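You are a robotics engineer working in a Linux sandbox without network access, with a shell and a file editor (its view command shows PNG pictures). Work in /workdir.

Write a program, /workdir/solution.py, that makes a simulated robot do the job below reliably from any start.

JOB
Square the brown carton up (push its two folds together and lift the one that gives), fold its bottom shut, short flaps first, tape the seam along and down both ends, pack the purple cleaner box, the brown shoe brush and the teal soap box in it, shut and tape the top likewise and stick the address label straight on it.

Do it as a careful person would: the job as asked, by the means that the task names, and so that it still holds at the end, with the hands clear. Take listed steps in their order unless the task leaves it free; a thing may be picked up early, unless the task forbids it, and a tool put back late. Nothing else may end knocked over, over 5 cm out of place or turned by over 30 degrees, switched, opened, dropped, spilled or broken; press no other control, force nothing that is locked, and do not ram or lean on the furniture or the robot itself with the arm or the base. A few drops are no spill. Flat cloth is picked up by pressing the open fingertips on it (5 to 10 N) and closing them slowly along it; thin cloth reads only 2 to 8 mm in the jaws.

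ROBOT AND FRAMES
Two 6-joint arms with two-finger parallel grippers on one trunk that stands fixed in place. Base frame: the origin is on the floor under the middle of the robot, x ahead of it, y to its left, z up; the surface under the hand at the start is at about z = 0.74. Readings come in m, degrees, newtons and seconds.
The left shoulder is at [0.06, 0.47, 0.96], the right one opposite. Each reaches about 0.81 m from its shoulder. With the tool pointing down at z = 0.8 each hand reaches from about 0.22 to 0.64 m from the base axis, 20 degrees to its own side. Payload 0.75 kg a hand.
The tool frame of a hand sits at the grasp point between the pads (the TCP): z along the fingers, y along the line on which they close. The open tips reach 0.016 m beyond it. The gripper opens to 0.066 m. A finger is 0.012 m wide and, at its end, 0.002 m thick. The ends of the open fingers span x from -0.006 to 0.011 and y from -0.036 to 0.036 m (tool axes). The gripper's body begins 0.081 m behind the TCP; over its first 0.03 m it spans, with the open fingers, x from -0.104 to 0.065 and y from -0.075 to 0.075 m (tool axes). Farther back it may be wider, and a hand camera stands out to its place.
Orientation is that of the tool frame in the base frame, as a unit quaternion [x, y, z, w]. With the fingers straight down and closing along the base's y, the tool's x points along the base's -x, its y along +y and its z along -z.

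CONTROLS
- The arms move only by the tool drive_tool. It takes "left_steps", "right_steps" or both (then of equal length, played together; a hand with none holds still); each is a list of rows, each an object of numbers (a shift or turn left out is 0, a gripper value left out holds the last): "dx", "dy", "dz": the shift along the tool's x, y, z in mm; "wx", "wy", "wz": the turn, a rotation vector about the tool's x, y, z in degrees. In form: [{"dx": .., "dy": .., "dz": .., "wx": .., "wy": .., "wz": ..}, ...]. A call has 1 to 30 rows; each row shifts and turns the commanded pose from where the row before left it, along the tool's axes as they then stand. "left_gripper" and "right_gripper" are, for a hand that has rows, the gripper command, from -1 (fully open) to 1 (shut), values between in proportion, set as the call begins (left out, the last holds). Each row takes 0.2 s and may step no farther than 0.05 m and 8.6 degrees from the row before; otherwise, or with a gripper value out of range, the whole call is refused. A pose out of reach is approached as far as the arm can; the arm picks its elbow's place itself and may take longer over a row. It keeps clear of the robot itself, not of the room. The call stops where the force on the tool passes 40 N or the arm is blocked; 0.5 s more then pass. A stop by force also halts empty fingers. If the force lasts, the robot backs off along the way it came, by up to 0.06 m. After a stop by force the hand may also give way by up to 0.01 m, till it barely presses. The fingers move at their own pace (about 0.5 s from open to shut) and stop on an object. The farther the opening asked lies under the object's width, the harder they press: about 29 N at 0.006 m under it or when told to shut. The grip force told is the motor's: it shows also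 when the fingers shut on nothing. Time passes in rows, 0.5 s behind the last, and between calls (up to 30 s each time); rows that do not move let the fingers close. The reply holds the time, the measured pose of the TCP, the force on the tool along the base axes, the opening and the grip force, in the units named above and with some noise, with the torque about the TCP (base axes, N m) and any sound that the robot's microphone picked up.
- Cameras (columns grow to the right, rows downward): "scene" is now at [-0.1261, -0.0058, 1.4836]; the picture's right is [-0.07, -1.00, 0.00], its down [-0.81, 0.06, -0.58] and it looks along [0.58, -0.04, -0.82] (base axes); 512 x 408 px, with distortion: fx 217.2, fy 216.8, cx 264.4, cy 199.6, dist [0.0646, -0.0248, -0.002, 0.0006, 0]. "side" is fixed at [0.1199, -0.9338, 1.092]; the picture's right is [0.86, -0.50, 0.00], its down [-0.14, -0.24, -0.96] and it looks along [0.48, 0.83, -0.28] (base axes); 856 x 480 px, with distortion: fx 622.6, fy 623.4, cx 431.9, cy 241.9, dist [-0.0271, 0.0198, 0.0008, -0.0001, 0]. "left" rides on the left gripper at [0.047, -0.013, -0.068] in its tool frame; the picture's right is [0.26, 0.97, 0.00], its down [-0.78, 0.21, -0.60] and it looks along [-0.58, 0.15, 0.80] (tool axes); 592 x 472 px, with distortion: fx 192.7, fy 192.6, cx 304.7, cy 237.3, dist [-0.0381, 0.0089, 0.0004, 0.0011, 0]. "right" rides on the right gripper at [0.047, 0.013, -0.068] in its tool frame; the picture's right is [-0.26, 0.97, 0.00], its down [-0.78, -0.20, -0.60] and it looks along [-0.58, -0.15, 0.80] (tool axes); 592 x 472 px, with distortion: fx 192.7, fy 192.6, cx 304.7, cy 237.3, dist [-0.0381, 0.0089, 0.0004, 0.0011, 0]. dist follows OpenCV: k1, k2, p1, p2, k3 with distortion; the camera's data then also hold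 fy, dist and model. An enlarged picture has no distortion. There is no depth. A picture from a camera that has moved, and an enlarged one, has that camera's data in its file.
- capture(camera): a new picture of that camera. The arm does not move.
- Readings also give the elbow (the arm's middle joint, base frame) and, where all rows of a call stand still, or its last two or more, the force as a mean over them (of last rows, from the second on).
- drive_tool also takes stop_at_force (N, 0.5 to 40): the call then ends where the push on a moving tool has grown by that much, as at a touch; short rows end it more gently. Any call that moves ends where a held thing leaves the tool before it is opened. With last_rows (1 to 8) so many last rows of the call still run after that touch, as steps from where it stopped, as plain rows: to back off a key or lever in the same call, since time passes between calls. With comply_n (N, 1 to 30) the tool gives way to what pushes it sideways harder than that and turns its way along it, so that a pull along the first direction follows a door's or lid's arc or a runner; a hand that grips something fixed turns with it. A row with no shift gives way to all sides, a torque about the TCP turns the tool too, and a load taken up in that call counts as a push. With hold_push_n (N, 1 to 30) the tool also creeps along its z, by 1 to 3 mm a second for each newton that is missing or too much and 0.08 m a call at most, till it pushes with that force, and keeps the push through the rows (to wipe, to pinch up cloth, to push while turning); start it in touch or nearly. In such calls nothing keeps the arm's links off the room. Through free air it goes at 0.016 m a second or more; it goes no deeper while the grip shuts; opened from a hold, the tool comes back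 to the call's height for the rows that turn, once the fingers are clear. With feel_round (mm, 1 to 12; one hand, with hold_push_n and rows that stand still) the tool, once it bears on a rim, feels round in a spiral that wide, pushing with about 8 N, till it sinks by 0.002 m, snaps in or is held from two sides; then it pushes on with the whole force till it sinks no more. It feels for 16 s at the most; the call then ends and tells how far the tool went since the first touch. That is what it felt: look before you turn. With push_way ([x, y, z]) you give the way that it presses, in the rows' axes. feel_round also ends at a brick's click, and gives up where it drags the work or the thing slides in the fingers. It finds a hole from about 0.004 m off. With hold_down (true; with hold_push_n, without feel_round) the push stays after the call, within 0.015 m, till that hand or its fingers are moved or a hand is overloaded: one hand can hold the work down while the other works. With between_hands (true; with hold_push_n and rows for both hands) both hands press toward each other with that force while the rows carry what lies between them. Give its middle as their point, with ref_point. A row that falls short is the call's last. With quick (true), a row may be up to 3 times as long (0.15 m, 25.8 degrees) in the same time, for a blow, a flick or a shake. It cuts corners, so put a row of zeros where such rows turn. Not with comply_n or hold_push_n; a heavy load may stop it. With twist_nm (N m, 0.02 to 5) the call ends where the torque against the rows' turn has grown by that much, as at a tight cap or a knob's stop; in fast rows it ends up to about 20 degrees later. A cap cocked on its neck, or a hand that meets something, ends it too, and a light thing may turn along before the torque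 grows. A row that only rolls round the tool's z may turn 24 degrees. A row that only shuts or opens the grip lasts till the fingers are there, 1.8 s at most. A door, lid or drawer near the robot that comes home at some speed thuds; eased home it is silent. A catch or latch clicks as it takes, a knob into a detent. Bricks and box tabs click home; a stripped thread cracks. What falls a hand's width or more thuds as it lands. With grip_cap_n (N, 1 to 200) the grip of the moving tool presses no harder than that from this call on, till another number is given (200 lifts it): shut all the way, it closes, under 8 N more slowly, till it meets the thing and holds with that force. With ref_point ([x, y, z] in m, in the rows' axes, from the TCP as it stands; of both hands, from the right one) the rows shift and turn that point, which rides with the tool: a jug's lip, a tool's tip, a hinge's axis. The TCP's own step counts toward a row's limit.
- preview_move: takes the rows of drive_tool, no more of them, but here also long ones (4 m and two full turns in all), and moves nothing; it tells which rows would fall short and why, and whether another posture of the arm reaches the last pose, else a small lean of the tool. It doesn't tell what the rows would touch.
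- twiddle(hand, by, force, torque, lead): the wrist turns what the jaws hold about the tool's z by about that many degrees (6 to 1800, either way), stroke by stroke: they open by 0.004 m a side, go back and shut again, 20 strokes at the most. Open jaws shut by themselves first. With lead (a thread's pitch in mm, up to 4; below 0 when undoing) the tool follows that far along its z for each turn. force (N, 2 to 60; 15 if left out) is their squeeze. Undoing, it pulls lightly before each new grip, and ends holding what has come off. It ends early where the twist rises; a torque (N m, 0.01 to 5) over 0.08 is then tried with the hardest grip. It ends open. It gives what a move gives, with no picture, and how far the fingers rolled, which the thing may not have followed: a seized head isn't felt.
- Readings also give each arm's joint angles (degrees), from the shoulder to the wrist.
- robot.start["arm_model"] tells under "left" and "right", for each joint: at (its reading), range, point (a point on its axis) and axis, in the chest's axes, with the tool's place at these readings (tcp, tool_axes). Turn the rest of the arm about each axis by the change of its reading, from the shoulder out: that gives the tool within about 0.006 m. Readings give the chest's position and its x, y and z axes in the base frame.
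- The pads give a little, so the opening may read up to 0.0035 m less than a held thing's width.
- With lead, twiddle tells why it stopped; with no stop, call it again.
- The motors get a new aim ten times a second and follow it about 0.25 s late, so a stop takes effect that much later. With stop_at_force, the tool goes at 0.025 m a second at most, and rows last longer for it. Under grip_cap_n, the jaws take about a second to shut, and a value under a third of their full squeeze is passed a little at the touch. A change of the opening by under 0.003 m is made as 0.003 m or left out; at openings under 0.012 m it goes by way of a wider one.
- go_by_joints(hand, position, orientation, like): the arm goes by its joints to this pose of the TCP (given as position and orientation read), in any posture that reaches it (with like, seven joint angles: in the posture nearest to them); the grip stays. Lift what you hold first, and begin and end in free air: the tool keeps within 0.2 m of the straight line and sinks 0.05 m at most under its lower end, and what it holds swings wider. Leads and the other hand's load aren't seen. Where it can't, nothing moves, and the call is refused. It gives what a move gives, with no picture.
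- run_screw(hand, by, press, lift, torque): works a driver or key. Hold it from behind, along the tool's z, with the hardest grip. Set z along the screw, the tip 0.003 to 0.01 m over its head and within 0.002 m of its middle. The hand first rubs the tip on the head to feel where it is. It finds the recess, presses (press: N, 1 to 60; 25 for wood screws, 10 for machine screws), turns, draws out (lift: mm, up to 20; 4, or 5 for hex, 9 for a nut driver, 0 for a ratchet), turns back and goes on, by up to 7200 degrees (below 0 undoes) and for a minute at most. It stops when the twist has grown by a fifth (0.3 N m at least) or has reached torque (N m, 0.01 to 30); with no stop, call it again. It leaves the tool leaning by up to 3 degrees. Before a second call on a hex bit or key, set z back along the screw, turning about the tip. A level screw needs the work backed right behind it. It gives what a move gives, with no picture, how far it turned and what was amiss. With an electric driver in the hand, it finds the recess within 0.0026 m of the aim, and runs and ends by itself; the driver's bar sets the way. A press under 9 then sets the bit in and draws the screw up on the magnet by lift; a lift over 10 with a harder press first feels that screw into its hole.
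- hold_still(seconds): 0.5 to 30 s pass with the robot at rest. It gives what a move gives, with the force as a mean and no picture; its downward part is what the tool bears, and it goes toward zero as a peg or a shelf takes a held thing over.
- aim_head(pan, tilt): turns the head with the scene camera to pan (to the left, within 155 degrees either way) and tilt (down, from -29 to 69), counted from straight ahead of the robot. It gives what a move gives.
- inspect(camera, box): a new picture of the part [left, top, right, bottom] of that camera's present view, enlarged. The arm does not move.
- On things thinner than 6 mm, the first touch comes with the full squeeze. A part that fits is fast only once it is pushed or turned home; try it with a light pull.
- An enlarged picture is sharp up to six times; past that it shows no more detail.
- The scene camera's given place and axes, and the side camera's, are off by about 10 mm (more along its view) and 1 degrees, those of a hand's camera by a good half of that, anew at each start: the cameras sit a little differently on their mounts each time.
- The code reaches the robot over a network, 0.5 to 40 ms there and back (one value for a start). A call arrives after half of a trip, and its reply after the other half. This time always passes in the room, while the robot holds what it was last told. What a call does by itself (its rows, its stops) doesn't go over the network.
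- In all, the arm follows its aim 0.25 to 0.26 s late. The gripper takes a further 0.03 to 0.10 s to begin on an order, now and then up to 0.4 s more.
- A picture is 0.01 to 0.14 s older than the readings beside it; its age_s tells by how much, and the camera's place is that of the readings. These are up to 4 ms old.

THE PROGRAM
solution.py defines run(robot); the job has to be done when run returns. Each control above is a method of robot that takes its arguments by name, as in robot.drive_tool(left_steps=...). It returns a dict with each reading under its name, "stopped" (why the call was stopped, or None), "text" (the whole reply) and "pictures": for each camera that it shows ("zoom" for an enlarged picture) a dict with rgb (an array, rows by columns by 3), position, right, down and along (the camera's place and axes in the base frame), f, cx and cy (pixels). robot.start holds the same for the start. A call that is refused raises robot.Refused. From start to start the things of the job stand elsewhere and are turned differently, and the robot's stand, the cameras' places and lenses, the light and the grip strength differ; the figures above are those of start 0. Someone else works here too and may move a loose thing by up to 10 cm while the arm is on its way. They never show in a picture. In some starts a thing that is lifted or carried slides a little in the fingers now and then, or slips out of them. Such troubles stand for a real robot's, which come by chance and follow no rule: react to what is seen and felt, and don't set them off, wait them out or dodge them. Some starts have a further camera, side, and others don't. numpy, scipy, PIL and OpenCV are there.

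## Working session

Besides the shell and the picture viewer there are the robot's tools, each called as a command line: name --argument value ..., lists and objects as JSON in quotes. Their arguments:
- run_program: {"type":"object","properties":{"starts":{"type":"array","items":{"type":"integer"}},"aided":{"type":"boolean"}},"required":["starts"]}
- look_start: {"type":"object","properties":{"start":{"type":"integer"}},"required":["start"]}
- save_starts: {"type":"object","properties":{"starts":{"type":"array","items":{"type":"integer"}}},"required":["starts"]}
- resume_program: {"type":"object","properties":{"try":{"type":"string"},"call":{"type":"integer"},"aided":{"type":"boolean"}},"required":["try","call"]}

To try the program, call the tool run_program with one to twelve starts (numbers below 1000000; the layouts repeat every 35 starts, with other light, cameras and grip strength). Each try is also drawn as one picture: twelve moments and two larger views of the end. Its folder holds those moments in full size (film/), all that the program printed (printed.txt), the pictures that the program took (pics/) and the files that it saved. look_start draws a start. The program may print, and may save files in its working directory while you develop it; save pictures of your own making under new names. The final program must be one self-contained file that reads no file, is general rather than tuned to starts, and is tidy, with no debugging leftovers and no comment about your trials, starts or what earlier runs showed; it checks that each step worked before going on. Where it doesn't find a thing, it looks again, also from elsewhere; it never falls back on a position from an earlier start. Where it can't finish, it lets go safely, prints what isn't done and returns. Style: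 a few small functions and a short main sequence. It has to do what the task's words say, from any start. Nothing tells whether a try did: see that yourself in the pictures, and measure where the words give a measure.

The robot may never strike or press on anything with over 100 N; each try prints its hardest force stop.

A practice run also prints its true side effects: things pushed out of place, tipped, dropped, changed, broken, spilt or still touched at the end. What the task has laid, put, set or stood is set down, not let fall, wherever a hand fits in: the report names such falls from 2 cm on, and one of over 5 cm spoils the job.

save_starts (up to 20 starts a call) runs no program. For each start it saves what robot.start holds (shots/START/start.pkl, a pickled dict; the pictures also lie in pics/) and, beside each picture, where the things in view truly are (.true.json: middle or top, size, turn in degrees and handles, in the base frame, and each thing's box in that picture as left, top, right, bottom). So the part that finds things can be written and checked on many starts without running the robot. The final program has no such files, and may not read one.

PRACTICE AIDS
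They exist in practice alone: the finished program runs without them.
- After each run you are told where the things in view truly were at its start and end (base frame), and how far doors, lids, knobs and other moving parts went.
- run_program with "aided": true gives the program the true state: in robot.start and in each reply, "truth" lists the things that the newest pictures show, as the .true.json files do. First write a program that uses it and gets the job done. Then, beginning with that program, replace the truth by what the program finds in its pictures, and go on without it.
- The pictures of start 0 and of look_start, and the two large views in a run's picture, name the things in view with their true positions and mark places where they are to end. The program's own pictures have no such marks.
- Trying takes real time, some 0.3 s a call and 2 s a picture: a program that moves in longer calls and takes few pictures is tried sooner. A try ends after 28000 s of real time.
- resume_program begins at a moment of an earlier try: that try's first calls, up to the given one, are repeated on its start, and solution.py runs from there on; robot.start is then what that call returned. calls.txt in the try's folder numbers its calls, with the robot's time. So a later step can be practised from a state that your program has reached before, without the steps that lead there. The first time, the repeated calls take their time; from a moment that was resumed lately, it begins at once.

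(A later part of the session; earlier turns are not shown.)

```bash
cd /workdir; wc -l src/*; cat src/k_tape.py
```

```text
  111 src/a_base.py
  324 src/b_robot.py
  118 src/c_view.py
  205 src/d_things.py
  172 src/e_eyes.py
   59 src/f_calibrate.py
  112 src/g_job.py
  172 src/h_goods.py
  131 src/i_erect.py
  213 src/j_fold.py
  255 src/k_tape.py
   72 src/l_label.py
   68 src/m_main.py
 2012 total


# ------------------------------------------------------------------ taping

SEAM = [(along, 0) for along in np.linspace(-.096, .096, 17)]
NEAR_END, FAR_END = ([(along, -.012), (along, -.031), (along, -.051)] for along in (-.114, .114))
BESIDE = (-.055, -.045, -.038, .038, .045, .055)
AT_END = .126                               # from the carton's middle to the roller's, when that touches an end
STROKES = ((-.031, -.031), (-.044, -.054), (-.016, -.006))      # on an end: from which height to which
ON_TOP = [(lean, 0) for lean in range(46)]
LYING = sorted(itertools.product(range(56, 86), range(-15, 1)), key=lambda way: -5 * way[0] - way[1])


def on_handle(gun, angle=0, reach=ROLLER[0] - GUN_GRIP[0]):
    """The right hand on the gun's handle, with the handle raised by this angle about the nose."""
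    grip = GUN_GRIP + vec(ROLLER[0] - GUN_GRIP[0] - reach * cos(angle), 0, GUN_HEIGHT + reach * sin(angle))
    return {RIGHT: rolled_within(RIGHT, (gun.place(grip), rot_z(gun.yaw) @ rot_x(180)), -167, 167)}


def rolling(box, held, along, height, across, lean, tilt):
    """The right hand's pose with the roller at this place over the top; the handle leans back and tilts right."""
    u, w = heading(box.yaw)
    nose = tilted(u, lean)
    R = turn(u * tilt) @ np.column_stack([nose, np.cross(-w, nose), -w]) @ held[1].T
    return box.at(along, across, box.top + height) - R @ held[0], R


def on_far_end(height, depth):
    """Where to aim the roller to press at this height: the deeper, the more it sinks and drifts to the right."""
    press = max(depth, 0)
    return AT_END - depth, height + .29 * press, .1 * press, [(-4 - 160 * press, tilt) for tilt in range(26)]


def on_near_end(height, depth):
    press = max(depth, 0)
    return depth - AT_END, height + .3 * press, .003 + .3 * press, LYING


def see_gun(job):
    if not job.rig.holds():
        raise Failed("the tape gun has slipped out")
    return held_gun(job.eyes.from_hand(RIGHT), job.rig.pose(RIGHT))


def take_gun(job):
    rig = job.rig
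    gun = job.gun = job.approach(job.gun, lambda g: raised(on_handle(g), .15), jaws={RIGHT: .055})
    rig.swing(raised(on_handle(gun), .12))
    rig.move(raised(on_handle(gun), .04), settle=True)
    rig.move(on_handle(gun), step=.015, settle=True)
    rig.take([RIGHT], .012, .03)
    job.gun, job.put_back = None, lambda: lay_gun_down(job)
    rig.move(*(on_handle(gun, angle) for angle in (15, 30, 45)), raised(on_handle(gun, 40), .1), step=.025)


def lay_gun_down(job):
    """Sets the gun's nose where it lay, and lowers the handle about it."""
    rig, place, roller = job.rig, job.gun_place, see_gun(job)[0]
    rig.draw_in(RIGHT, max(0, job.carton.top + .13 - place_of(RIGHT, rig.joints(RIGHT), roller)[2]))
    rig.swing(raised(on_handle(place, 40), .07), roller)
    ahead, _, below = see_gun(job)[0]
    angle, reach = math.degrees(math.atan2(below, ahead)), math.hypot(ahead, below)
    rig.move(raised(on_handle(place, angle, reach), .03), settle=True)
    with suppress(Stopped):
        rig.move(*(raised(on_handle(place, angle * part, reach), .003) for part in (1, .5, 0)), step=.01)
    job.put_back, job.gun = None, place
    rig.grip({RIGHT: .055})
    rig.move(raised(on_handle(place, 0, reach), .16), step=.03)


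class Strip:
    """Leads the roller over a shut carton, from its far end toward the robot.

    A place of the roller is (along, height, across, ways); ways are leans and tilts of the handle, the best first.
    """

    def __init__(self, job):
        self.job, self.rig, self.held = job, job.rig, see_gun(job)

    def pose(self, along, height, across=0.0, ways=ON_TOP):
        for way in ways:
            pose = rolling(self.job.carton, self.held, along, height + self.job.roller_error, across, *way)
            if np.linalg.norm(to_wrist(RIGHT, pose)) < .548 and off_body(pose) > .008:
                break
        return {RIGHT: leaning(RIGHT, pose, .58)}

    def insist(self, move, *poses, **how):
        """Friction may stop a move, and the robot may keep the hand a little off its own body."""
        for _ in range(3):
            with suppress(Stopped):
                return move(*poses, **how)
            self.rig.move(holding_down(self.job.carton), step=.01)      # a stop also ends the left hand's push
        if np.linalg.norm(self.rig.pose(RIGHT)[0] - poses[-1][RIGHT][0]) > .025:
            raise Failed("the tape gun is held up")

    def roll(self, *places, step=.007, settle=False):
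        self.insist(self.rig.move, *(self.pose(*place) for place in places), step=step, settle=settle)

    def line_up(self):
        pose = self.rig.pose(RIGHT)
        self.held = lined_up(self.job.eyes.look(pose[0] + pose[1] @ self.held[0] * .3, .22), pose, self.held)

    def look(self):
        """Finds out how the gun has shifted in the jaws."""
        self.held = see_gun(self.job)
        self.line_up()

    def hover(self, *place):
        self.insist(self.rig.swing, self.pose(*place), point=self.held[0])
        self.look()
        self.roll(place, step=.03, settle=True)

    def tack(self):
        """Shuts the right flap with the roller, and fixes both with a short piece; feels the top's height by it."""
        self.hover(.06, .13, -.02)
        self.hover(.06, .075, -.013)
        self.roll((.06, .04, -.013), (.06, .015), (.06, -.012, .002), (-.035, -.012, .003), step=.008)
        roller = place_of(RIGHT, self.rig.joints(RIGHT), see_gun(self.job)[0])
        self.job.roller_error = np.clip(roller[2] - self.job.carton.top - .01, -.02, .008)
        self.roll((-.03, .15), step=.025)

    def stroke(self, place, start, end, depths, watch):
        """Presses the roller on an end, harder and harder till the tape is heard to take; returns how deep."""
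        self.roll(place(start, -.016), step=.012)
        self.look()
        self.roll(place(start, -.016), step=.03, settle=True)
        self.rig.heard.clear()
        for depth in depths:
            self.roll(place(start, depth))
            if "rip" in self.rig.heard:
                break
            if watch:
                self.look()
        self.roll(place(end, depth))
        self.roll(place(end, 0), place(end, -.016), step=.012)
        return depth if "rip" in self.rig.heard else None

    def down_end(self, place, depths, watch):
        """Tapes an end in short strokes; those after the first need to be little harder than it."""
        enough = depths[-1]
        for start, end in STROKES:
            depth = self.stroke(place, start, end, [depth for depth in depths if depth <= enough], watch)
            if depth is None:
                depth = self.stroke(place, start, start + .7 * (start - end), depths, watch)
            enough = depths[-1] if depth is None else max(depth + .011, depths[2])

    def far_end(self):
        self.hover(.15, .06)
        self.roll(on_far_end(-.02, -.021), step=.035)
        self.down_end(on_far_end, (0, .028, .038, .047, .055), watch=False)
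        self.roll(on_far_end(.02, -.02), (.14, .04), step=.02)
        self.job.find_carton()

    def seam(self):
        """The arm gives way sideways as it presses; that is measured and made up for as the roller goes."""
        again = self.job.passes % 4
        give, w, first = .006, heading(self.job.carton.yaw)[1], .093 + .005 * (again % 2)
        self.hover(first, .035)
        for along in np.linspace(first, -.097, 5):
            self.roll((along, -.011 - .002 * again, np.interp(along, (.05, .09), (.006, .002)) - give), step=.008)
            self.line_up()
            (p, R), (goal, aimed) = self.rig.pose(RIGHT), self.rig.goal(RIGHT)
            give = np.clip((p - goal + (R - aimed) @ self.held[0]) @ w, 0, .012)
        self.roll((-.097, .03), step=.012)

    def near_end(self):
        self.hover(-.11, .04, 0, LYING)
        self.roll(on_near_end(.02, -.016), step=.012)
        self.down_end(on_near_end, (.009, .013, .017, .021, .025), watch=True)

    def tear_off(self):
        """Draws the tape over the blade, and takes the gun out of the head camera's way."""
        self.rig.move(raised({RIGHT: self.rig.pose(RIGHT)}, .14), step=.025)
        self.held = see_gun(self.job)
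        self.rig.swing(self.pose(0, .15, -.16), self.held[0])


def taped(view, box, places):
    """For each place on the seam's line, as (along, height): whether it is redder than the card beside it."""
    redness = np.where(np.isin(view.kind, (CARD, TAPE, WOOD)), view.hue[..., 0], np.nan)

    def shown(along, height, acrosses, otherwise):
        points = np.array([box.at(along, across, box.top + height) for across in acrosses])
        return np.nanmedian(np.append(view.sample(redness, points), otherwise))

    return np.array([shown(*place, (.001, .005, .009, .013), 0) > shown(*place, BESIDE, HUES[CARD][0]) + .05
                     for place in places])


def head_sees(job, places):
    return taped(job.eyes.look(job.carton.at(z=job.carton.top), .2), job.carton, places)


def behind(box):
    """The right hand beyond the far end, with its camera looking back between the open fingers."""
    u = heading(box.yaw)[0]
    pose = leaning(RIGHT, (box.at(.175, -.005, box.top + .005), frame(tilted(u, 12), u)))
    return {RIGHT: rolled_within(RIGHT, pose, -167, 167)}


def far_end_taped(job):
    rig, box = job.rig, job.find_carton()
    rig.swing(raised(behind(box), .1), jaws={RIGHT: OPEN})
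    rig.move(behind(box), settle=True)
    view = job.eyes.from_hand(RIGHT)
    rig.move(raised(behind(box), .12))
    return taped(view, fitted(view, box), FAR_END)


def tack_down(job, strip):
    for _ in range(4):
        if head_sees(job, SEAM[:13]).sum() > 3:
            return job.find_carton(replace(job.carton, right=90))
        strip.tack()
    raise Failed("the tape does not take")


def lay_tape(job):
    """Goes over what is bare."""
    strip = Strip(job)
    tack_down(job, strip)
    for name, lay in zip(STRIP, (strip.far_end, strip.seam, strip.near_end)):
        if name in job.bare:
            lay()
            job.bare.remove(name)
    strip.tear_off()
    job.passes += 1


def find_bare(job):
    """What is still to be taped; after two passes, 4 cm down an end will do."""
    far, needed = far_end_taped(job), 3 if job.passes < 2 else 2
    job.rig.swing({RIGHT: READY[RIGHT]})
    seen = far[:needed], head_sees(job, SEAM), head_sees(job, NEAR_END)[:needed]
    return {name for name, places in zip(STRIP, seen) if not places.all()}


def seal(job, shut):
    """Shuts the long flaps, and tapes the seam and both ends while the left hand holds the carton."""
    rig = job.rig
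    if job.gun is None:                     # it has slipped out
        rig.swing(REST)
        find_gun(job)
    if job.bare:
        shut(job)
        take_gun(job)
        job.find_carton()
        lay_tape(job)
        lay_gun_down(job)
        lifted = raised({LEFT: rig.pose(LEFT)}, .02)
        rig.move(lifted, raised(backed(lifted, .07), .02), step=.02)
    job.bare = find_bare(job)
    if job.bare:
        raise Failed("tape is missing on the " + " and the ".join(sorted(job.bare)))
    job.bare, job.passes = set(STRIP), 0
```

```bash
cd /workdir; cat src/j_fold.py src/g_job.py
```

```text
# ------------------------------------------------------------------ folding, turning and opening the flaps

SHORT, LONG = {LEFT: "near", RIGHT: "far"}, {LEFT: "left", RIGHT: "right"}


def cradle(box, flap, angle, radius, off, tilt):
    """The upper of two open fingers on a flap; the lower one is outside the wall."""
    point, inward = box.on_flap(flap, angle, radius, off)
    x = np.cross(UP, inward)
    return by_tip(point - (inward * cos(tilt) + UP * sin(tilt)) * OPEN / 2, frame(tilted(inward, tilt), -x * np.sign(x[0])))


def outward(box, waypoint, by, flaps=LONG):
    """A waypoint with each hand shifted away from its flap's side of the carton."""
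    return {hand: shifted(pose, -box.on_flap(flaps[hand], 0, 0, 0)[1] * by) for hand, pose in waypoint.items()}


def creasing(box, angle):
    radius, off, tilt = (np.interp(angle, (0, 60, 90, 120, 152), values) for values in (
        (.052, .045, .042, .045, .054), (.005, .005, .001, -.003, -.014), (40, 37, 35, 31, 27)))
    return both(lambda hand: cradle(box, SHORT[hand], angle, radius, off, tilt))


def crease_bottom(job):
    """Folds both short flaps far into the carton at once, so that they stay shut and it does not tip."""
    rig = job.rig
    rig.move(outward(job.carton, rig.poses(), .05, SHORT), jaws=dict.fromkeys(SIDE, OPEN))
    box = job.approach(job.carton, lambda b: raised(outward(b, creasing(b, -15), .025, SHORT), .06))
    rig.move(creasing(box, -15), settle=True)
    rig.move(*(creasing(box, angle) for angle in np.linspace(0, 152, 9)), step=.015)
    jammed = max(map(rig.lag, SIDE)) > .03
    rig.wait(9)
    out = creasing(box, 90)
    rig.move(creasing(box, 130), creasing(box, 100), raised(out, .03), raised(outward(box, out, .04, SHORT), .14),
             step=.03)
    job.find_carton(replace(box, near=95, far=95))
    if jammed:
        raise Failed("the short flaps did not fold in")


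def on_long_flaps(box):
    """Both hands pinching the upright long flaps from above."""
    u = heading(box.yaw)[0]
    return {LEFT: by_tip(box.at(-.05, .077, box.middle + .096), frame(tilted(u, 32), -u)),
            RIGHT: by_tip(box.at(.05, -.077, box.middle + .096), frame(-UP, u))}


def turn_to_work(job):
    """Carries the carton to the work spot and turns its seam to where the gun can follow it."""
    rig, spot = job.rig, work_spot(job, legs=True)
    if job.find_carton().is_at(spot, .015, 7):
        return
    box = job.approach(job.carton, lambda b: raised(on_long_flaps(b), .06), jaws=dict.fromkeys(SIDE, .04), settle=True)
    rig.move(on_long_flaps(box), step=.02, settle=True)
    rig.take(SIDE, .001, .014)
    job.put_back = lambda: rig.move(raised(rig.poses(), -.015), step=.006)
    rig.move(*(raised(on_long_flaps(box.toward(spot, part)), .018) for part in np.linspace(0, 1, 8)), step=.025,
             settle=True)
    rig.move(raised(on_long_flaps(spot), .001), step=.006)
    job.put_back = None
    rig.grip(dict.fromkeys(SIDE, .04))
    rig.move(raised(on_long_flaps(spot), .06), step=.025)
    if not job.find_carton(box.toward(spot, 1)).is_at(spot, .025, 10):
        raise Failed("the carton is not at the work spot")


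def folding(box, angle, hands=SIDE, radius=None):
    """The hands on the long flaps; at 90 and beyond they hold them shut."""
    radius = radius or np.interp(angle, (20, 60, 90), (.058, .05, .044))
    off = np.interp(angle, (90, 100), (.005, -.012))
    return {hand: cradle(box, LONG[hand], min(angle, 90), radius, off, np.interp(angle, (0, 70), (45, 38)))
            for hand in hands}


def holding_down(box):
    """The left hand keeping its flap shut, and the carton from sliding."""
    return pushing(folding(box, 91, [LEFT], .034), -17 * UP)


def hold_shut(job, box):
    """Presses both long flaps shut; then the left hand makes room for the gun, and the right one leaves."""
    rig = job.rig
    rig.move(folding(box, 75), folding(box, 90), folding(box, 100), step=.01)
    if max(map(rig.lag, SIDE)) > .026:
        raise Failed("the long flaps do not shut")
    rig.wait(5)
    rig.move(holding_down(box), step=.006)
    rig.move(folding(box, 70, [RIGHT]), folding(box, 30, [RIGHT], .09), backed(folding(box, 30, [RIGHT], .09), .06))
    job.find_carton(replace(box, near=90, far=90, left=90, right=50))


def shut_long_flaps(job):
    """Folds the long flaps over short ones that stay down by themselves."""
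    rig = job.rig
    rig.move(outward(job.carton, rig.poses(), .05), jaws=dict.fromkeys(SIDE, OPEN))
    box = job.approach(job.carton, lambda b: folding(b, -30, radius=.15))
    rig.move(folding(box, -18), settle=True)
    rig.move(*(folding(box, angle) for angle in (5, 20, 40, 60)), step=.013)
    hold_shut(job, box)


def spit(box, height, angle, half):
    """Both open hands end-on against the long walls, with the carton turned over by this angle."""
    w = heading(box.yaw)[1]
    middle = box.at(z=TABLE + height) - turn(-w * angle) @ UP * .016

    def pose(hand):
        x = turn(-w * (angle + 15 * SIDE[hand])) @ UP
        lean = 11 * x[2]
        return by_tip(middle + SIDE[hand] * w * half, frame(-SIDE[hand] * w * cos(lean) - x * sin(lean), x))

    return both(pose)


def squeezing(box, height, angle):
    w, touching = heading(box.yaw)[1], spit(box, height, angle, .079)
    return both(lambda hand: pushing(touching, -SIDE[hand] * w * 15)[hand])


def turn_over(job):
    """Squeezes the carton between the hands and rolls it onto its taped bottom."""
    if not job.carton.legs:
        return
    rig, spot, height = job.rig, work_spot(job, legs=False), job.carton.middle - TABLE
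    box = job.approach(job.carton, lambda b: spit(b, height + .1, 0, .115), jaws=dict.fromkeys(SIDE, OPEN))
    rig.move(spit(box, height, 0, .1), settle=True)
    rig.move(squeezing(box, height, 0), step=.006)
    angles = np.linspace(0, 180, 13)
    heights = np.interp(angles, (0, 25, 110, 145, 180), (.145, .195, .195, .16, .09))
    rig.move(*(squeezing(box.toward(spot, min(1, angle / 70)), height, angle) for angle, height in zip(angles, heights)),
             step=.02)
    job.carton = spot
    with suppress(Stopped):
        rig.move(squeezing(spot, .072, 180), step=.015)
        rig.move(squeezing(spot, .056, 180), step=.004)
    rig.move(spit(spot, .056, 180, .092), spit(spot, .13, 180, .098), spit(spot, .2, 180, .12), step=.025)
    job.find_carton(spot)


def spreading(box, angle):
    def pose(hand):
        point, inward = box.on_flap(LONG[hand], angle, .05, np.interp(angle, (-50, 0), (-.006, -.036)))
        return by_tip(point - SIDE[hand] * heading(box.yaw)[0] * .02, frame(tilted(inward, 20), inward))

    return both(pose)


def open_top(job):
    """Bends both long top flaps outward, to let the hand in."""
    rig = job.rig
    box = job.approach(job.carton, lambda b: raised(spreading(b, 0), .07), jaws=dict.fromkeys(SIDE, 0))
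    rig.move(spreading(box, 0), settle=True)
    rig.move(*(spreading(box, angle) for angle in np.linspace(0, -95, 8)), step=.018)
    rig.wait(3)
    rig.move(spreading(box, -60), raised(spreading(box, -50), .12))
    rig.swing({RIGHT: (vec(.3, box.y - .3, 1.0), DOWN)})
    box = job.find_carton(replace(box, left=-45, right=-45))
    if max(box.left, box.right) > -25:
        raise Failed("the long flaps did not stay open")


def on_short_flaps(box, angle):
    """The shut fingers on the short top flaps, each hand leaning to its own side."""
    w, off = heading(box.yaw)[1], np.interp(angle, (60, 115), (.005, -.002))

    def pose(hand, tilt, off):
        point, inward = box.on_flap(SHORT[hand], angle, .052, off)
        x = SIDE[hand] * w
        return leaning(hand, by_tip(point, frame(tilted(inward, tilt) * cos(20) - x * sin(20), x)))

    return {LEFT: pose(LEFT, np.interp(angle, (0, 90), (35, 28)), off),
            RIGHT: pose(RIGHT, 0, off + np.interp(angle, (0, 60), (.008, 0)))}


def crease_top(job):
    rig = job.rig
    box = job.approach(job.carton, lambda b: raised(outward(b, on_short_flaps(b, -15), .02, SHORT), .06),
                       jaws=dict.fromkeys(SIDE, 0))
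    rig.move(on_short_flaps(box, -15), settle=True)
    rig.move(*(on_short_flaps(box, angle) for angle in np.linspace(0, 115, 7)), step=.015)
    rig.wait(6)
    rig.move(on_short_flaps(box, 90), raised(on_short_flaps(box, 80), .06), step=.03)
    box = job.find_carton(replace(box, near=68, far=68))
    if min(box.near, box.far) < 35:
        raise Failed("the short flaps did not fold in")


def wedge(box):
    """The open right hand holding both short top flaps down: one with its far tip, one with its near finger."""
    u, w = heading(box.yaw)
    R = turn(u * 8) @ frame(tilted(u, 28), w)
    pose = by_tip(box.at(.055, -.025, box.middle + .044) - R[:, 1] * np.sign(R[:, 1] @ u) * OPEN / 2, R)
    return {RIGHT: rolled_within(RIGHT, pose, -163, 0)}


def shut_top(job):
    """Folds the left long flap over the short ones while they are held down, then the right one."""
    rig, box = job.rig, job.find_carton()
    if box.left > 0:
        return shut_long_flaps(job)
    rig.move(outward(box, outward(box, raised(rig.poses(), .02), .04), .02, SHORT))
    rig.swing(folding(box, -55, [LEFT], .17), jaws={LEFT: OPEN})
    box = job.approach(box, lambda b: raised(wedge(b), .07), jaws={RIGHT: OPEN})
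    rig.move(folding(box, -72, [LEFT], .11) | raised(wedge(box), .04), settle=True)
    rig.move(raised(wedge(box), -.006), step=.008)
    rig.move(*(folding(box, angle, [LEFT]) for angle in (-60, -40, -20, 0, 20, 40, 55)), step=.016)
    rig.move(*(outward(box, backed(wedge(box), back), out) for back, out in ((.06, .01), (.13, .05))), step=.025)
    rig.swing(folding(box, -45, [RIGHT], .17))
    rig.move(folding(box, -72, [RIGHT], .11))
    rig.move(*(folding(box, angle, [RIGHT]) for angle in (-60, -40, -20, 0, 20, 40, 55)), step=.02)
    hold_shut(job, box)


# ------------------------------------------------------------------ the table and what stands on it

STRIP = ("far end", "seam", "near end")


class Job:
    """The robot, and what is known of the things."""

    def __init__(self, robot):
        self.robot, self.rig = robot, Rig(robot)
        self.eyes = Eyes(self.rig)
        self.edge = self.label = self.gun = self.gun_place = self.carton = None
        self.goods = {}                     # those that still lie on the table
        self.lifted = None                  # the name of the last one that was taken for packing
        self.bare = set(STRIP)              # what is still to be taped on the upper side
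        self.passes = 0                     # how often the gun has gone over that side
        self.roller_error = 0.0             # how much lower the gun's roller is than the arm makes out
        self.put_back = None                # how to be rid of what the hands hold

    def find_carton(self, guess=None):
        self.carton = self.eyes.find(guess or self.carton)
        return self.carton

    def approach(self, thing, hover, **how):
        """Brings the hands to hover(thing) and returns the thing as seen then; follows it if it was moved."""
        for _ in range(4):
            self.rig.swing(hover(thing), **how)
            before, thing = thing, self.eyes.find(thing)
            if thing.is_at(before, .012, 8):
                return thing
        raise Failed(f"the {thing.name} does not stay put")

    def obstacles(self, but):
        """Points on everything on the table but this thing."""
        carton = self.carton.flat() if isinstance(self.carton, Sleeve) else self.carton
        things = [thing for thing in (carton, *self.goods.values()) if thing.name != but.name]
        return np.vstack([self.eyes.clutter + UP * .04, self.label.with_feeder(), *(t.points() for t in things)])


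def front_edge(view):
    """The x at which the table begins: there the mat begins, and is brighter than its own front face."""
    xs = np.arange(.17, .42, .003)
    grid = cuboid(xs, np.arange(-.44, .06, .02), (TABLE,))
    on_mat, light = (view.sample(image, grid).reshape(len(xs), -1) for image in (view.kind == MAT, view.light))
    first = xs[np.argmax(on_mat.mean(1) > .3)]
    level = np.percentile(light, 25, axis=1)
    return xs[2:-2][np.argmax((level[4:] - level[:-4]) * (np.abs(xs[2:-2] - first - .005) < .018))]


def clutter_in(view, edge):
    """Points over those parts of the left side of the table that are not bare."""
    covered = cv2.morphologyEx(1 - np.isin(view.kind, (MAT, PALE)).astype(np.uint8), cv2.MORPH_OPEN, disc(3))
    grid = cuboid(np.arange(edge + .02, .66, .01), np.arange(.2, .8, .01), (TABLE,))
    return grid[(view.sample(covered, grid) > 0) & np.isin(view.sample(view.kind, grid), (TEAL, DARK, TAPE, RED))]


def find_gun(job):
    job.gun = job.eyes.find(searched(job.eyes.look(vec(.45, -.33, TABLE), .44), Gun(.45, -.4, 0), .33))
    return job.gun


def survey(job):
    rig, eyes = job.rig, job.eyes
    calibrate_mount(eyes, RIGHT)
    for hand in SIDE:
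        rig.jump(hand, REST[hand])
    rig.grip(dict.fromkeys(SIDE, OPEN))
    calibrate_mount(eyes, RIGHT)
    calibrate(rig, eyes)
    rig.swing(REST)
    left, middle, right = (eyes.look(vec(.45, y, TABLE), .44) for y in (.45, .1, -.33))
    job.edge = front_edge(right)
    job.label = eyes.find(searched(middle, Label(.57, .1, 0), .25))
    job.goods = {good.name: eyes.find(searched(middle, good, .3)) for good in (CLEANER, BRUSH, SOAP)}
    eyes.clutter = np.array([point for point in clutter_in(left, job.edge)
                             if job.goods[SOAP.name].distance(point[None]) > .04]).reshape(-1, 3)
    job.gun_place = find_gun(job)
    job.find_carton(searched(right, Sleeve(.45, -.15, -90), .3))


def squaring_spot(job):
    """Where the flat carton lies well for both hands, clear of the gun."""
    gun = job.gun.points()
    for y in np.arange(-.11, .1, .01):
        spot = Sleeve(job.edge + .105, y, -90)
        hand = at_fold(spot, RIGHT, 35, .28, -.005)
        if spot.flat().distance(gun) > .025 and hand_clearance(hand, OPEN, gun) > .015:
            break
    return spot


def work_spot(job, legs):
    """Where the carton stands on its top flaps or on its bottom: in reach of both hands, clear of the feeder."""
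    obstacles = np.vstack([job.obstacles(job.carton), job.gun.points()])
    held = gun_in_tool(40, 0, 0, 0, .006)
    held = held[0] + held[1] @ ROLLER, held[1]

    def margin(box):
        turning = spit(box, box.middle - TABLE, 0, .08) if legs else spit(box, .054, 180, .08)
        left = [turning[LEFT], spit(box, .195, 90, .066)[LEFT], folding(box, 100)[LEFT]]
        left += [on_long_flaps(box)[LEFT]] if legs else [packing_pose(box, good) for good in (CLEANER, SOAP)]
        right = [rolling(box, held, .126, -.02, 0, -4, 0), rolling(box, held, -.14, .02, 0, 68, 0)]
        gun_lane = Thing(*box.at(.135)[:2], box.yaw, (.1, .08, 0))
        return min(.025, *(spare_reach(LEFT, pose) for pose in left), *(spare_reach(RIGHT, pose) for pose in right),
                   *(hand_clearance(pose, OPEN, obstacles) for pose in turning.values()), box.distance(obstacles) - .005,
                   legs + min(gun_lane.distance(obstacles), hand_clearance(label_pinch(job.label), .03, box.points())))

    yaws = np.arange(-12, np.interp(job.edge, (.23, .33), (-25, -34)), -4)
    spots = [Box(max(job.edge + .108, .355), y, yaw, legs=legs) for y in np.arange(-.11, .02, .02) for yaw in yaws]
    return max(spots, key=lambda box: margin(box) - abs(box.yaw + 20) * 2e-4 - abs(box.y + .05 + .03 * legs) * .02)
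```

```bash
cd /workdir; cat src/l_label.py src/m_main.py src/a_base.py
```

```text
# ------------------------------------------------------------------ the label

PINCHED = .037                              # from the label's middle to the fingertips


def label_pinch(label, dip=24, z=None):
    """The left fingers above and below the label's near edge, coming from the left and dipping with the label."""
    along, across = heading(label.yaw)
    R = turn(across * dip) @ frame(heading(label.yaw - 45)[0], heading(label.yaw - 135)[0])
    return by_tip(label.at(-PINCHED, 0, z or TABLE + label.size[2]), R)


def take_label(job):
    rig = job.rig
    rig.jump(LEFT, READY[LEFT])
    rig.jump(LEFT, shifted(label_pinch(job.label), vec(-.08, .08, .2)), flipped=True)
    label = job.label = job.approach(job.label, lambda l: raised(backed({LEFT: label_pinch(l)}, .06), .09),
                                     jaws={LEFT: .024}, flipped=True)
    pinch, back = {LEFT: label_pinch(label)}, -heading(label.yaw)[0]
    rig.move(backed(pinch, .035), settle=True)
    rig.move(pinch, step=.008, settle=True)
    rig.grip({LEFT: 0})
    rig.move(raised(pinch, back * .03 + UP * .012), raised(pinch, back * .07 + UP * .07), step=.01)
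    rig.move(raised(pinch, back * .08 + UP * .19))
    rig.swing(laying(label_spot(job.carton), .16))
    view = next(job.eyes.views(label))
    if agreement(view, fitted(view, label)) > .6:
        raise Failed("the label stayed in the feeder")


def laying(spot, height):
    """The hand on the arc by which the label, free end first, comes down on its place."""
    forward_by = .011 + .06 - math.sqrt(.06 ** 2 - min(height, .048) ** 2)
    pose = label_pinch(spot, 58, TABLE + spot.size[2] + .017 + height)
    return {LEFT: shifted(pose, heading(spot.yaw)[0] * forward_by)}


def dabbing(spot, along, height):
    u, w = heading(spot.yaw)
    return {RIGHT: leaning(RIGHT, by_tip(spot.at(along, 0, TABLE + spot.size[2] + height), frame(tilted(w, 22), -u)))}


def label_spot(box):
    return Label(*box.at(0, -.04)[:2], box.yaw, (.09, .06, box.top - TABLE))


def lay_label(job):
    """Lays the label on the top, beside the seam and along it; the right hand holds it while the left one leaves."""
    rig = job.rig
    box = job.approach(job.carton, lambda b: laying(label_spot(b), .11) | backed(dabbing(label_spot(b), .04, 0), .14),
                       jaws={RIGHT: 0})
    spot = job.label = label_spot(box)
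    rig.move(laying(spot, .065), settle=True)
    rig.move(*(laying(spot, height) for height in (.048, .04, .03, .02, .01, 0)), step=.006)
    rig.move(dabbing(spot, .03, .015), settle=True)
    with suppress(Stopped):
        rig.move(pushing(dabbing(spot, .03, -.002), -8 * UP), step=.005)
    rig.grip({LEFT: .012})
    rig.move(backed(laying(spot, 0), .04), step=.008)
    rig.move(raised(backed(laying(spot, 0), .1), heading(box.yaw)[1] * .15 + UP * .05) | dabbing(spot, .03, .015))


def press_label(job):
    rig, spot = job.rig, job.label
    for along in (0, -.03, .03):
        rig.move(dabbing(spot, along, .015), step=.02)
        rig.move(pushing(dabbing(spot, along, -.002), -8 * UP), dabbing(spot, along, .015), step=.007)
    rig.move(backed(dabbing(spot, .03, .05), .16))
    if not job.eyes.find(spot).is_at(spot, .04, 8):
        raise Failed("the label is not straight on the top")


# ------------------------------------------------------------------ the job

TRIES = 6


def tried(job, move):
    """Whether a move on the way out of trouble succeeded."""
    try:
        move()
    except (Failed, job.robot.Refused) as trouble:
        print(f"While letting go: {trouble}")
        return False
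    return True


def let_go(job):
    """Sets down what the hands hold, and takes them out of the way."""
    rig = job.rig
    for _ in range(TRIES):
        if not job.put_back or not rig.holds() or tried(job, job.put_back):
            break
    job.put_back = None
    for move in (lambda: rig.grip({h: min(rig.width(h) + .03, OPEN) * (rig.width(h) > .002) for h in SIDE}),
                 lambda: rig.move(backed(rig.poses(), .04), step=.02),
                 lambda: rig.move(at_least(rig.poses(), 1.03)),
                 lambda: rig.jump(LEFT, READY[LEFT]), lambda: rig.jump(RIGHT, READY[RIGHT])):
        tried(job, move)


def attempt(job, step, *arguments):
    """Does a step, with a few more tries if it fails."""
    for _ in range(TRIES):
        try:
            return step(job, *arguments)
        except (Failed, job.robot.Refused) as trouble:
            print(f"{step.__name__}: {trouble}")
            let_go(job)
    raise GaveUp


def seal_bottom(job):
    seal(job, shut_long_flaps)


def seal_top(job):
    seal(job, shut_top)


STEPS = [("look the table over", survey), ("clear the work place", clear_table),
         ("square the carton up", square_up), ("stand it on its top flaps", stand_up),
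         ("fold the short bottom flaps", crease_bottom), ("turn it to the gun", turn_to_work),
         ("shut and tape the bottom", seal_bottom), ("turn it over", turn_over), ("open the top", open_top),
         *((f"pack the {name}", pack, name) for name in PACKING),
         ("fold the short top flaps", crease_top), ("shut and tape the top", seal_top),
         ("take the label", take_label), ("stick it on", lay_label), ("press it down", press_label)]


def run(robot):
    job = Job(robot)
    for number, (_, step, *arguments) in enumerate(STEPS):
        try:
            attempt(job, step, *arguments)
        except GaveUp:
            print("Not done: " + "; ".join(name for name, *_ in STEPS[number:]))
            return
    let_go(job)
"""Erects, tapes, packs, closes and labels the brown carton with two arms.

Lengths are in metres, angles in degrees, places in the base frame. A pose is (position, rotation matrix).
Everything is found by fitting silhouettes of known shapes to the colours in the head camera's pictures.
"""
import copy
import itertools
import math
import re
from contextlib import suppress
from dataclasses import dataclass, replace

import cv2
import numpy as np
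from scipy.optimize import least_squares
from scipy.spatial.transform import Rotation

TABLE = 0.74
UP = np.array([0.0, 0.0, 1.0])
LEFT, RIGHT = "left", "right"
SIDE = {LEFT: 1, RIGHT: -1}


class Failed(Exception):
    """A step could not be done."""


class Stopped(Failed):
    """A move ended early: the hand pushed too hard, or the arm could go no farther."""


class GaveUp(Exception):
    """A step failed again and again."""


# ------------------------------------------------------------------ geometry

def vec(*values):
    return np.array(values, float)


def sin(angle):
    return math.sin(math.radians(angle))


def cos(angle):
    return math.cos(math.radians(angle))


def unit(v):
    return np.asarray(v, float) / np.linalg.norm(v)


def wrap(angle, period=360):
    return (angle + period / 2) % period - period / 2


def turn(rotvec):
    return cv2.Rodrigues(np.radians(np.asarray(rotvec, float)))[0]


def turn_of(R):
    return Rotation.from_matrix(R).as_rotvec(degrees=True)


def rot_x(a):
    return np.array([[1, 0, 0], [0, cos(a), -sin(a)], [0, sin(a), cos(a)]])


def rot_y(a):
    return np.array([[cos(a), 0, sin(a)], [0, 1, 0], [-sin(a), 0, cos(a)]])


def rot_z(a):
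    return np.array([[cos(a), -sin(a), 0], [sin(a), cos(a), 0], [0, 0, 1]])


def heading(yaw):
    """The level direction at this yaw and the one to its left."""
    return vec(cos(yaw), sin(yaw), 0), vec(-sin(yaw), cos(yaw), 0)


def tilted(toward, angle):
    """Straight down, tilted toward a level direction."""
    return toward * sin(angle) - UP * cos(angle)


def frame(z, x):
    """The tool orientation with fingers along z and its x axis nearest to x."""
    z = unit(z)
    x = unit(x - (x @ z) * z)
    return np.column_stack([x, np.cross(z, x), z])


def blend(a, b, part):
    return a[0] + (b[0] - a[0]) * part, a[1] @ turn(turn_of(a[1].T @ b[1]) * part)


def shifted(pose, by):
    return pose[0] + by, pose[1]


def cuboid(xs, ys, zs):
    return np.array(list(itertools.product(xs, ys, zs)), float)


CORNERS = cuboid((-1, 1), (-1, 1), (-1, 1))


def cylinder(x, y, radius, zs):
    return np.array([(x + radius * cos(a), y + radius * sin(a), z) for z in zs for a in range(0, 360, 12)])
```

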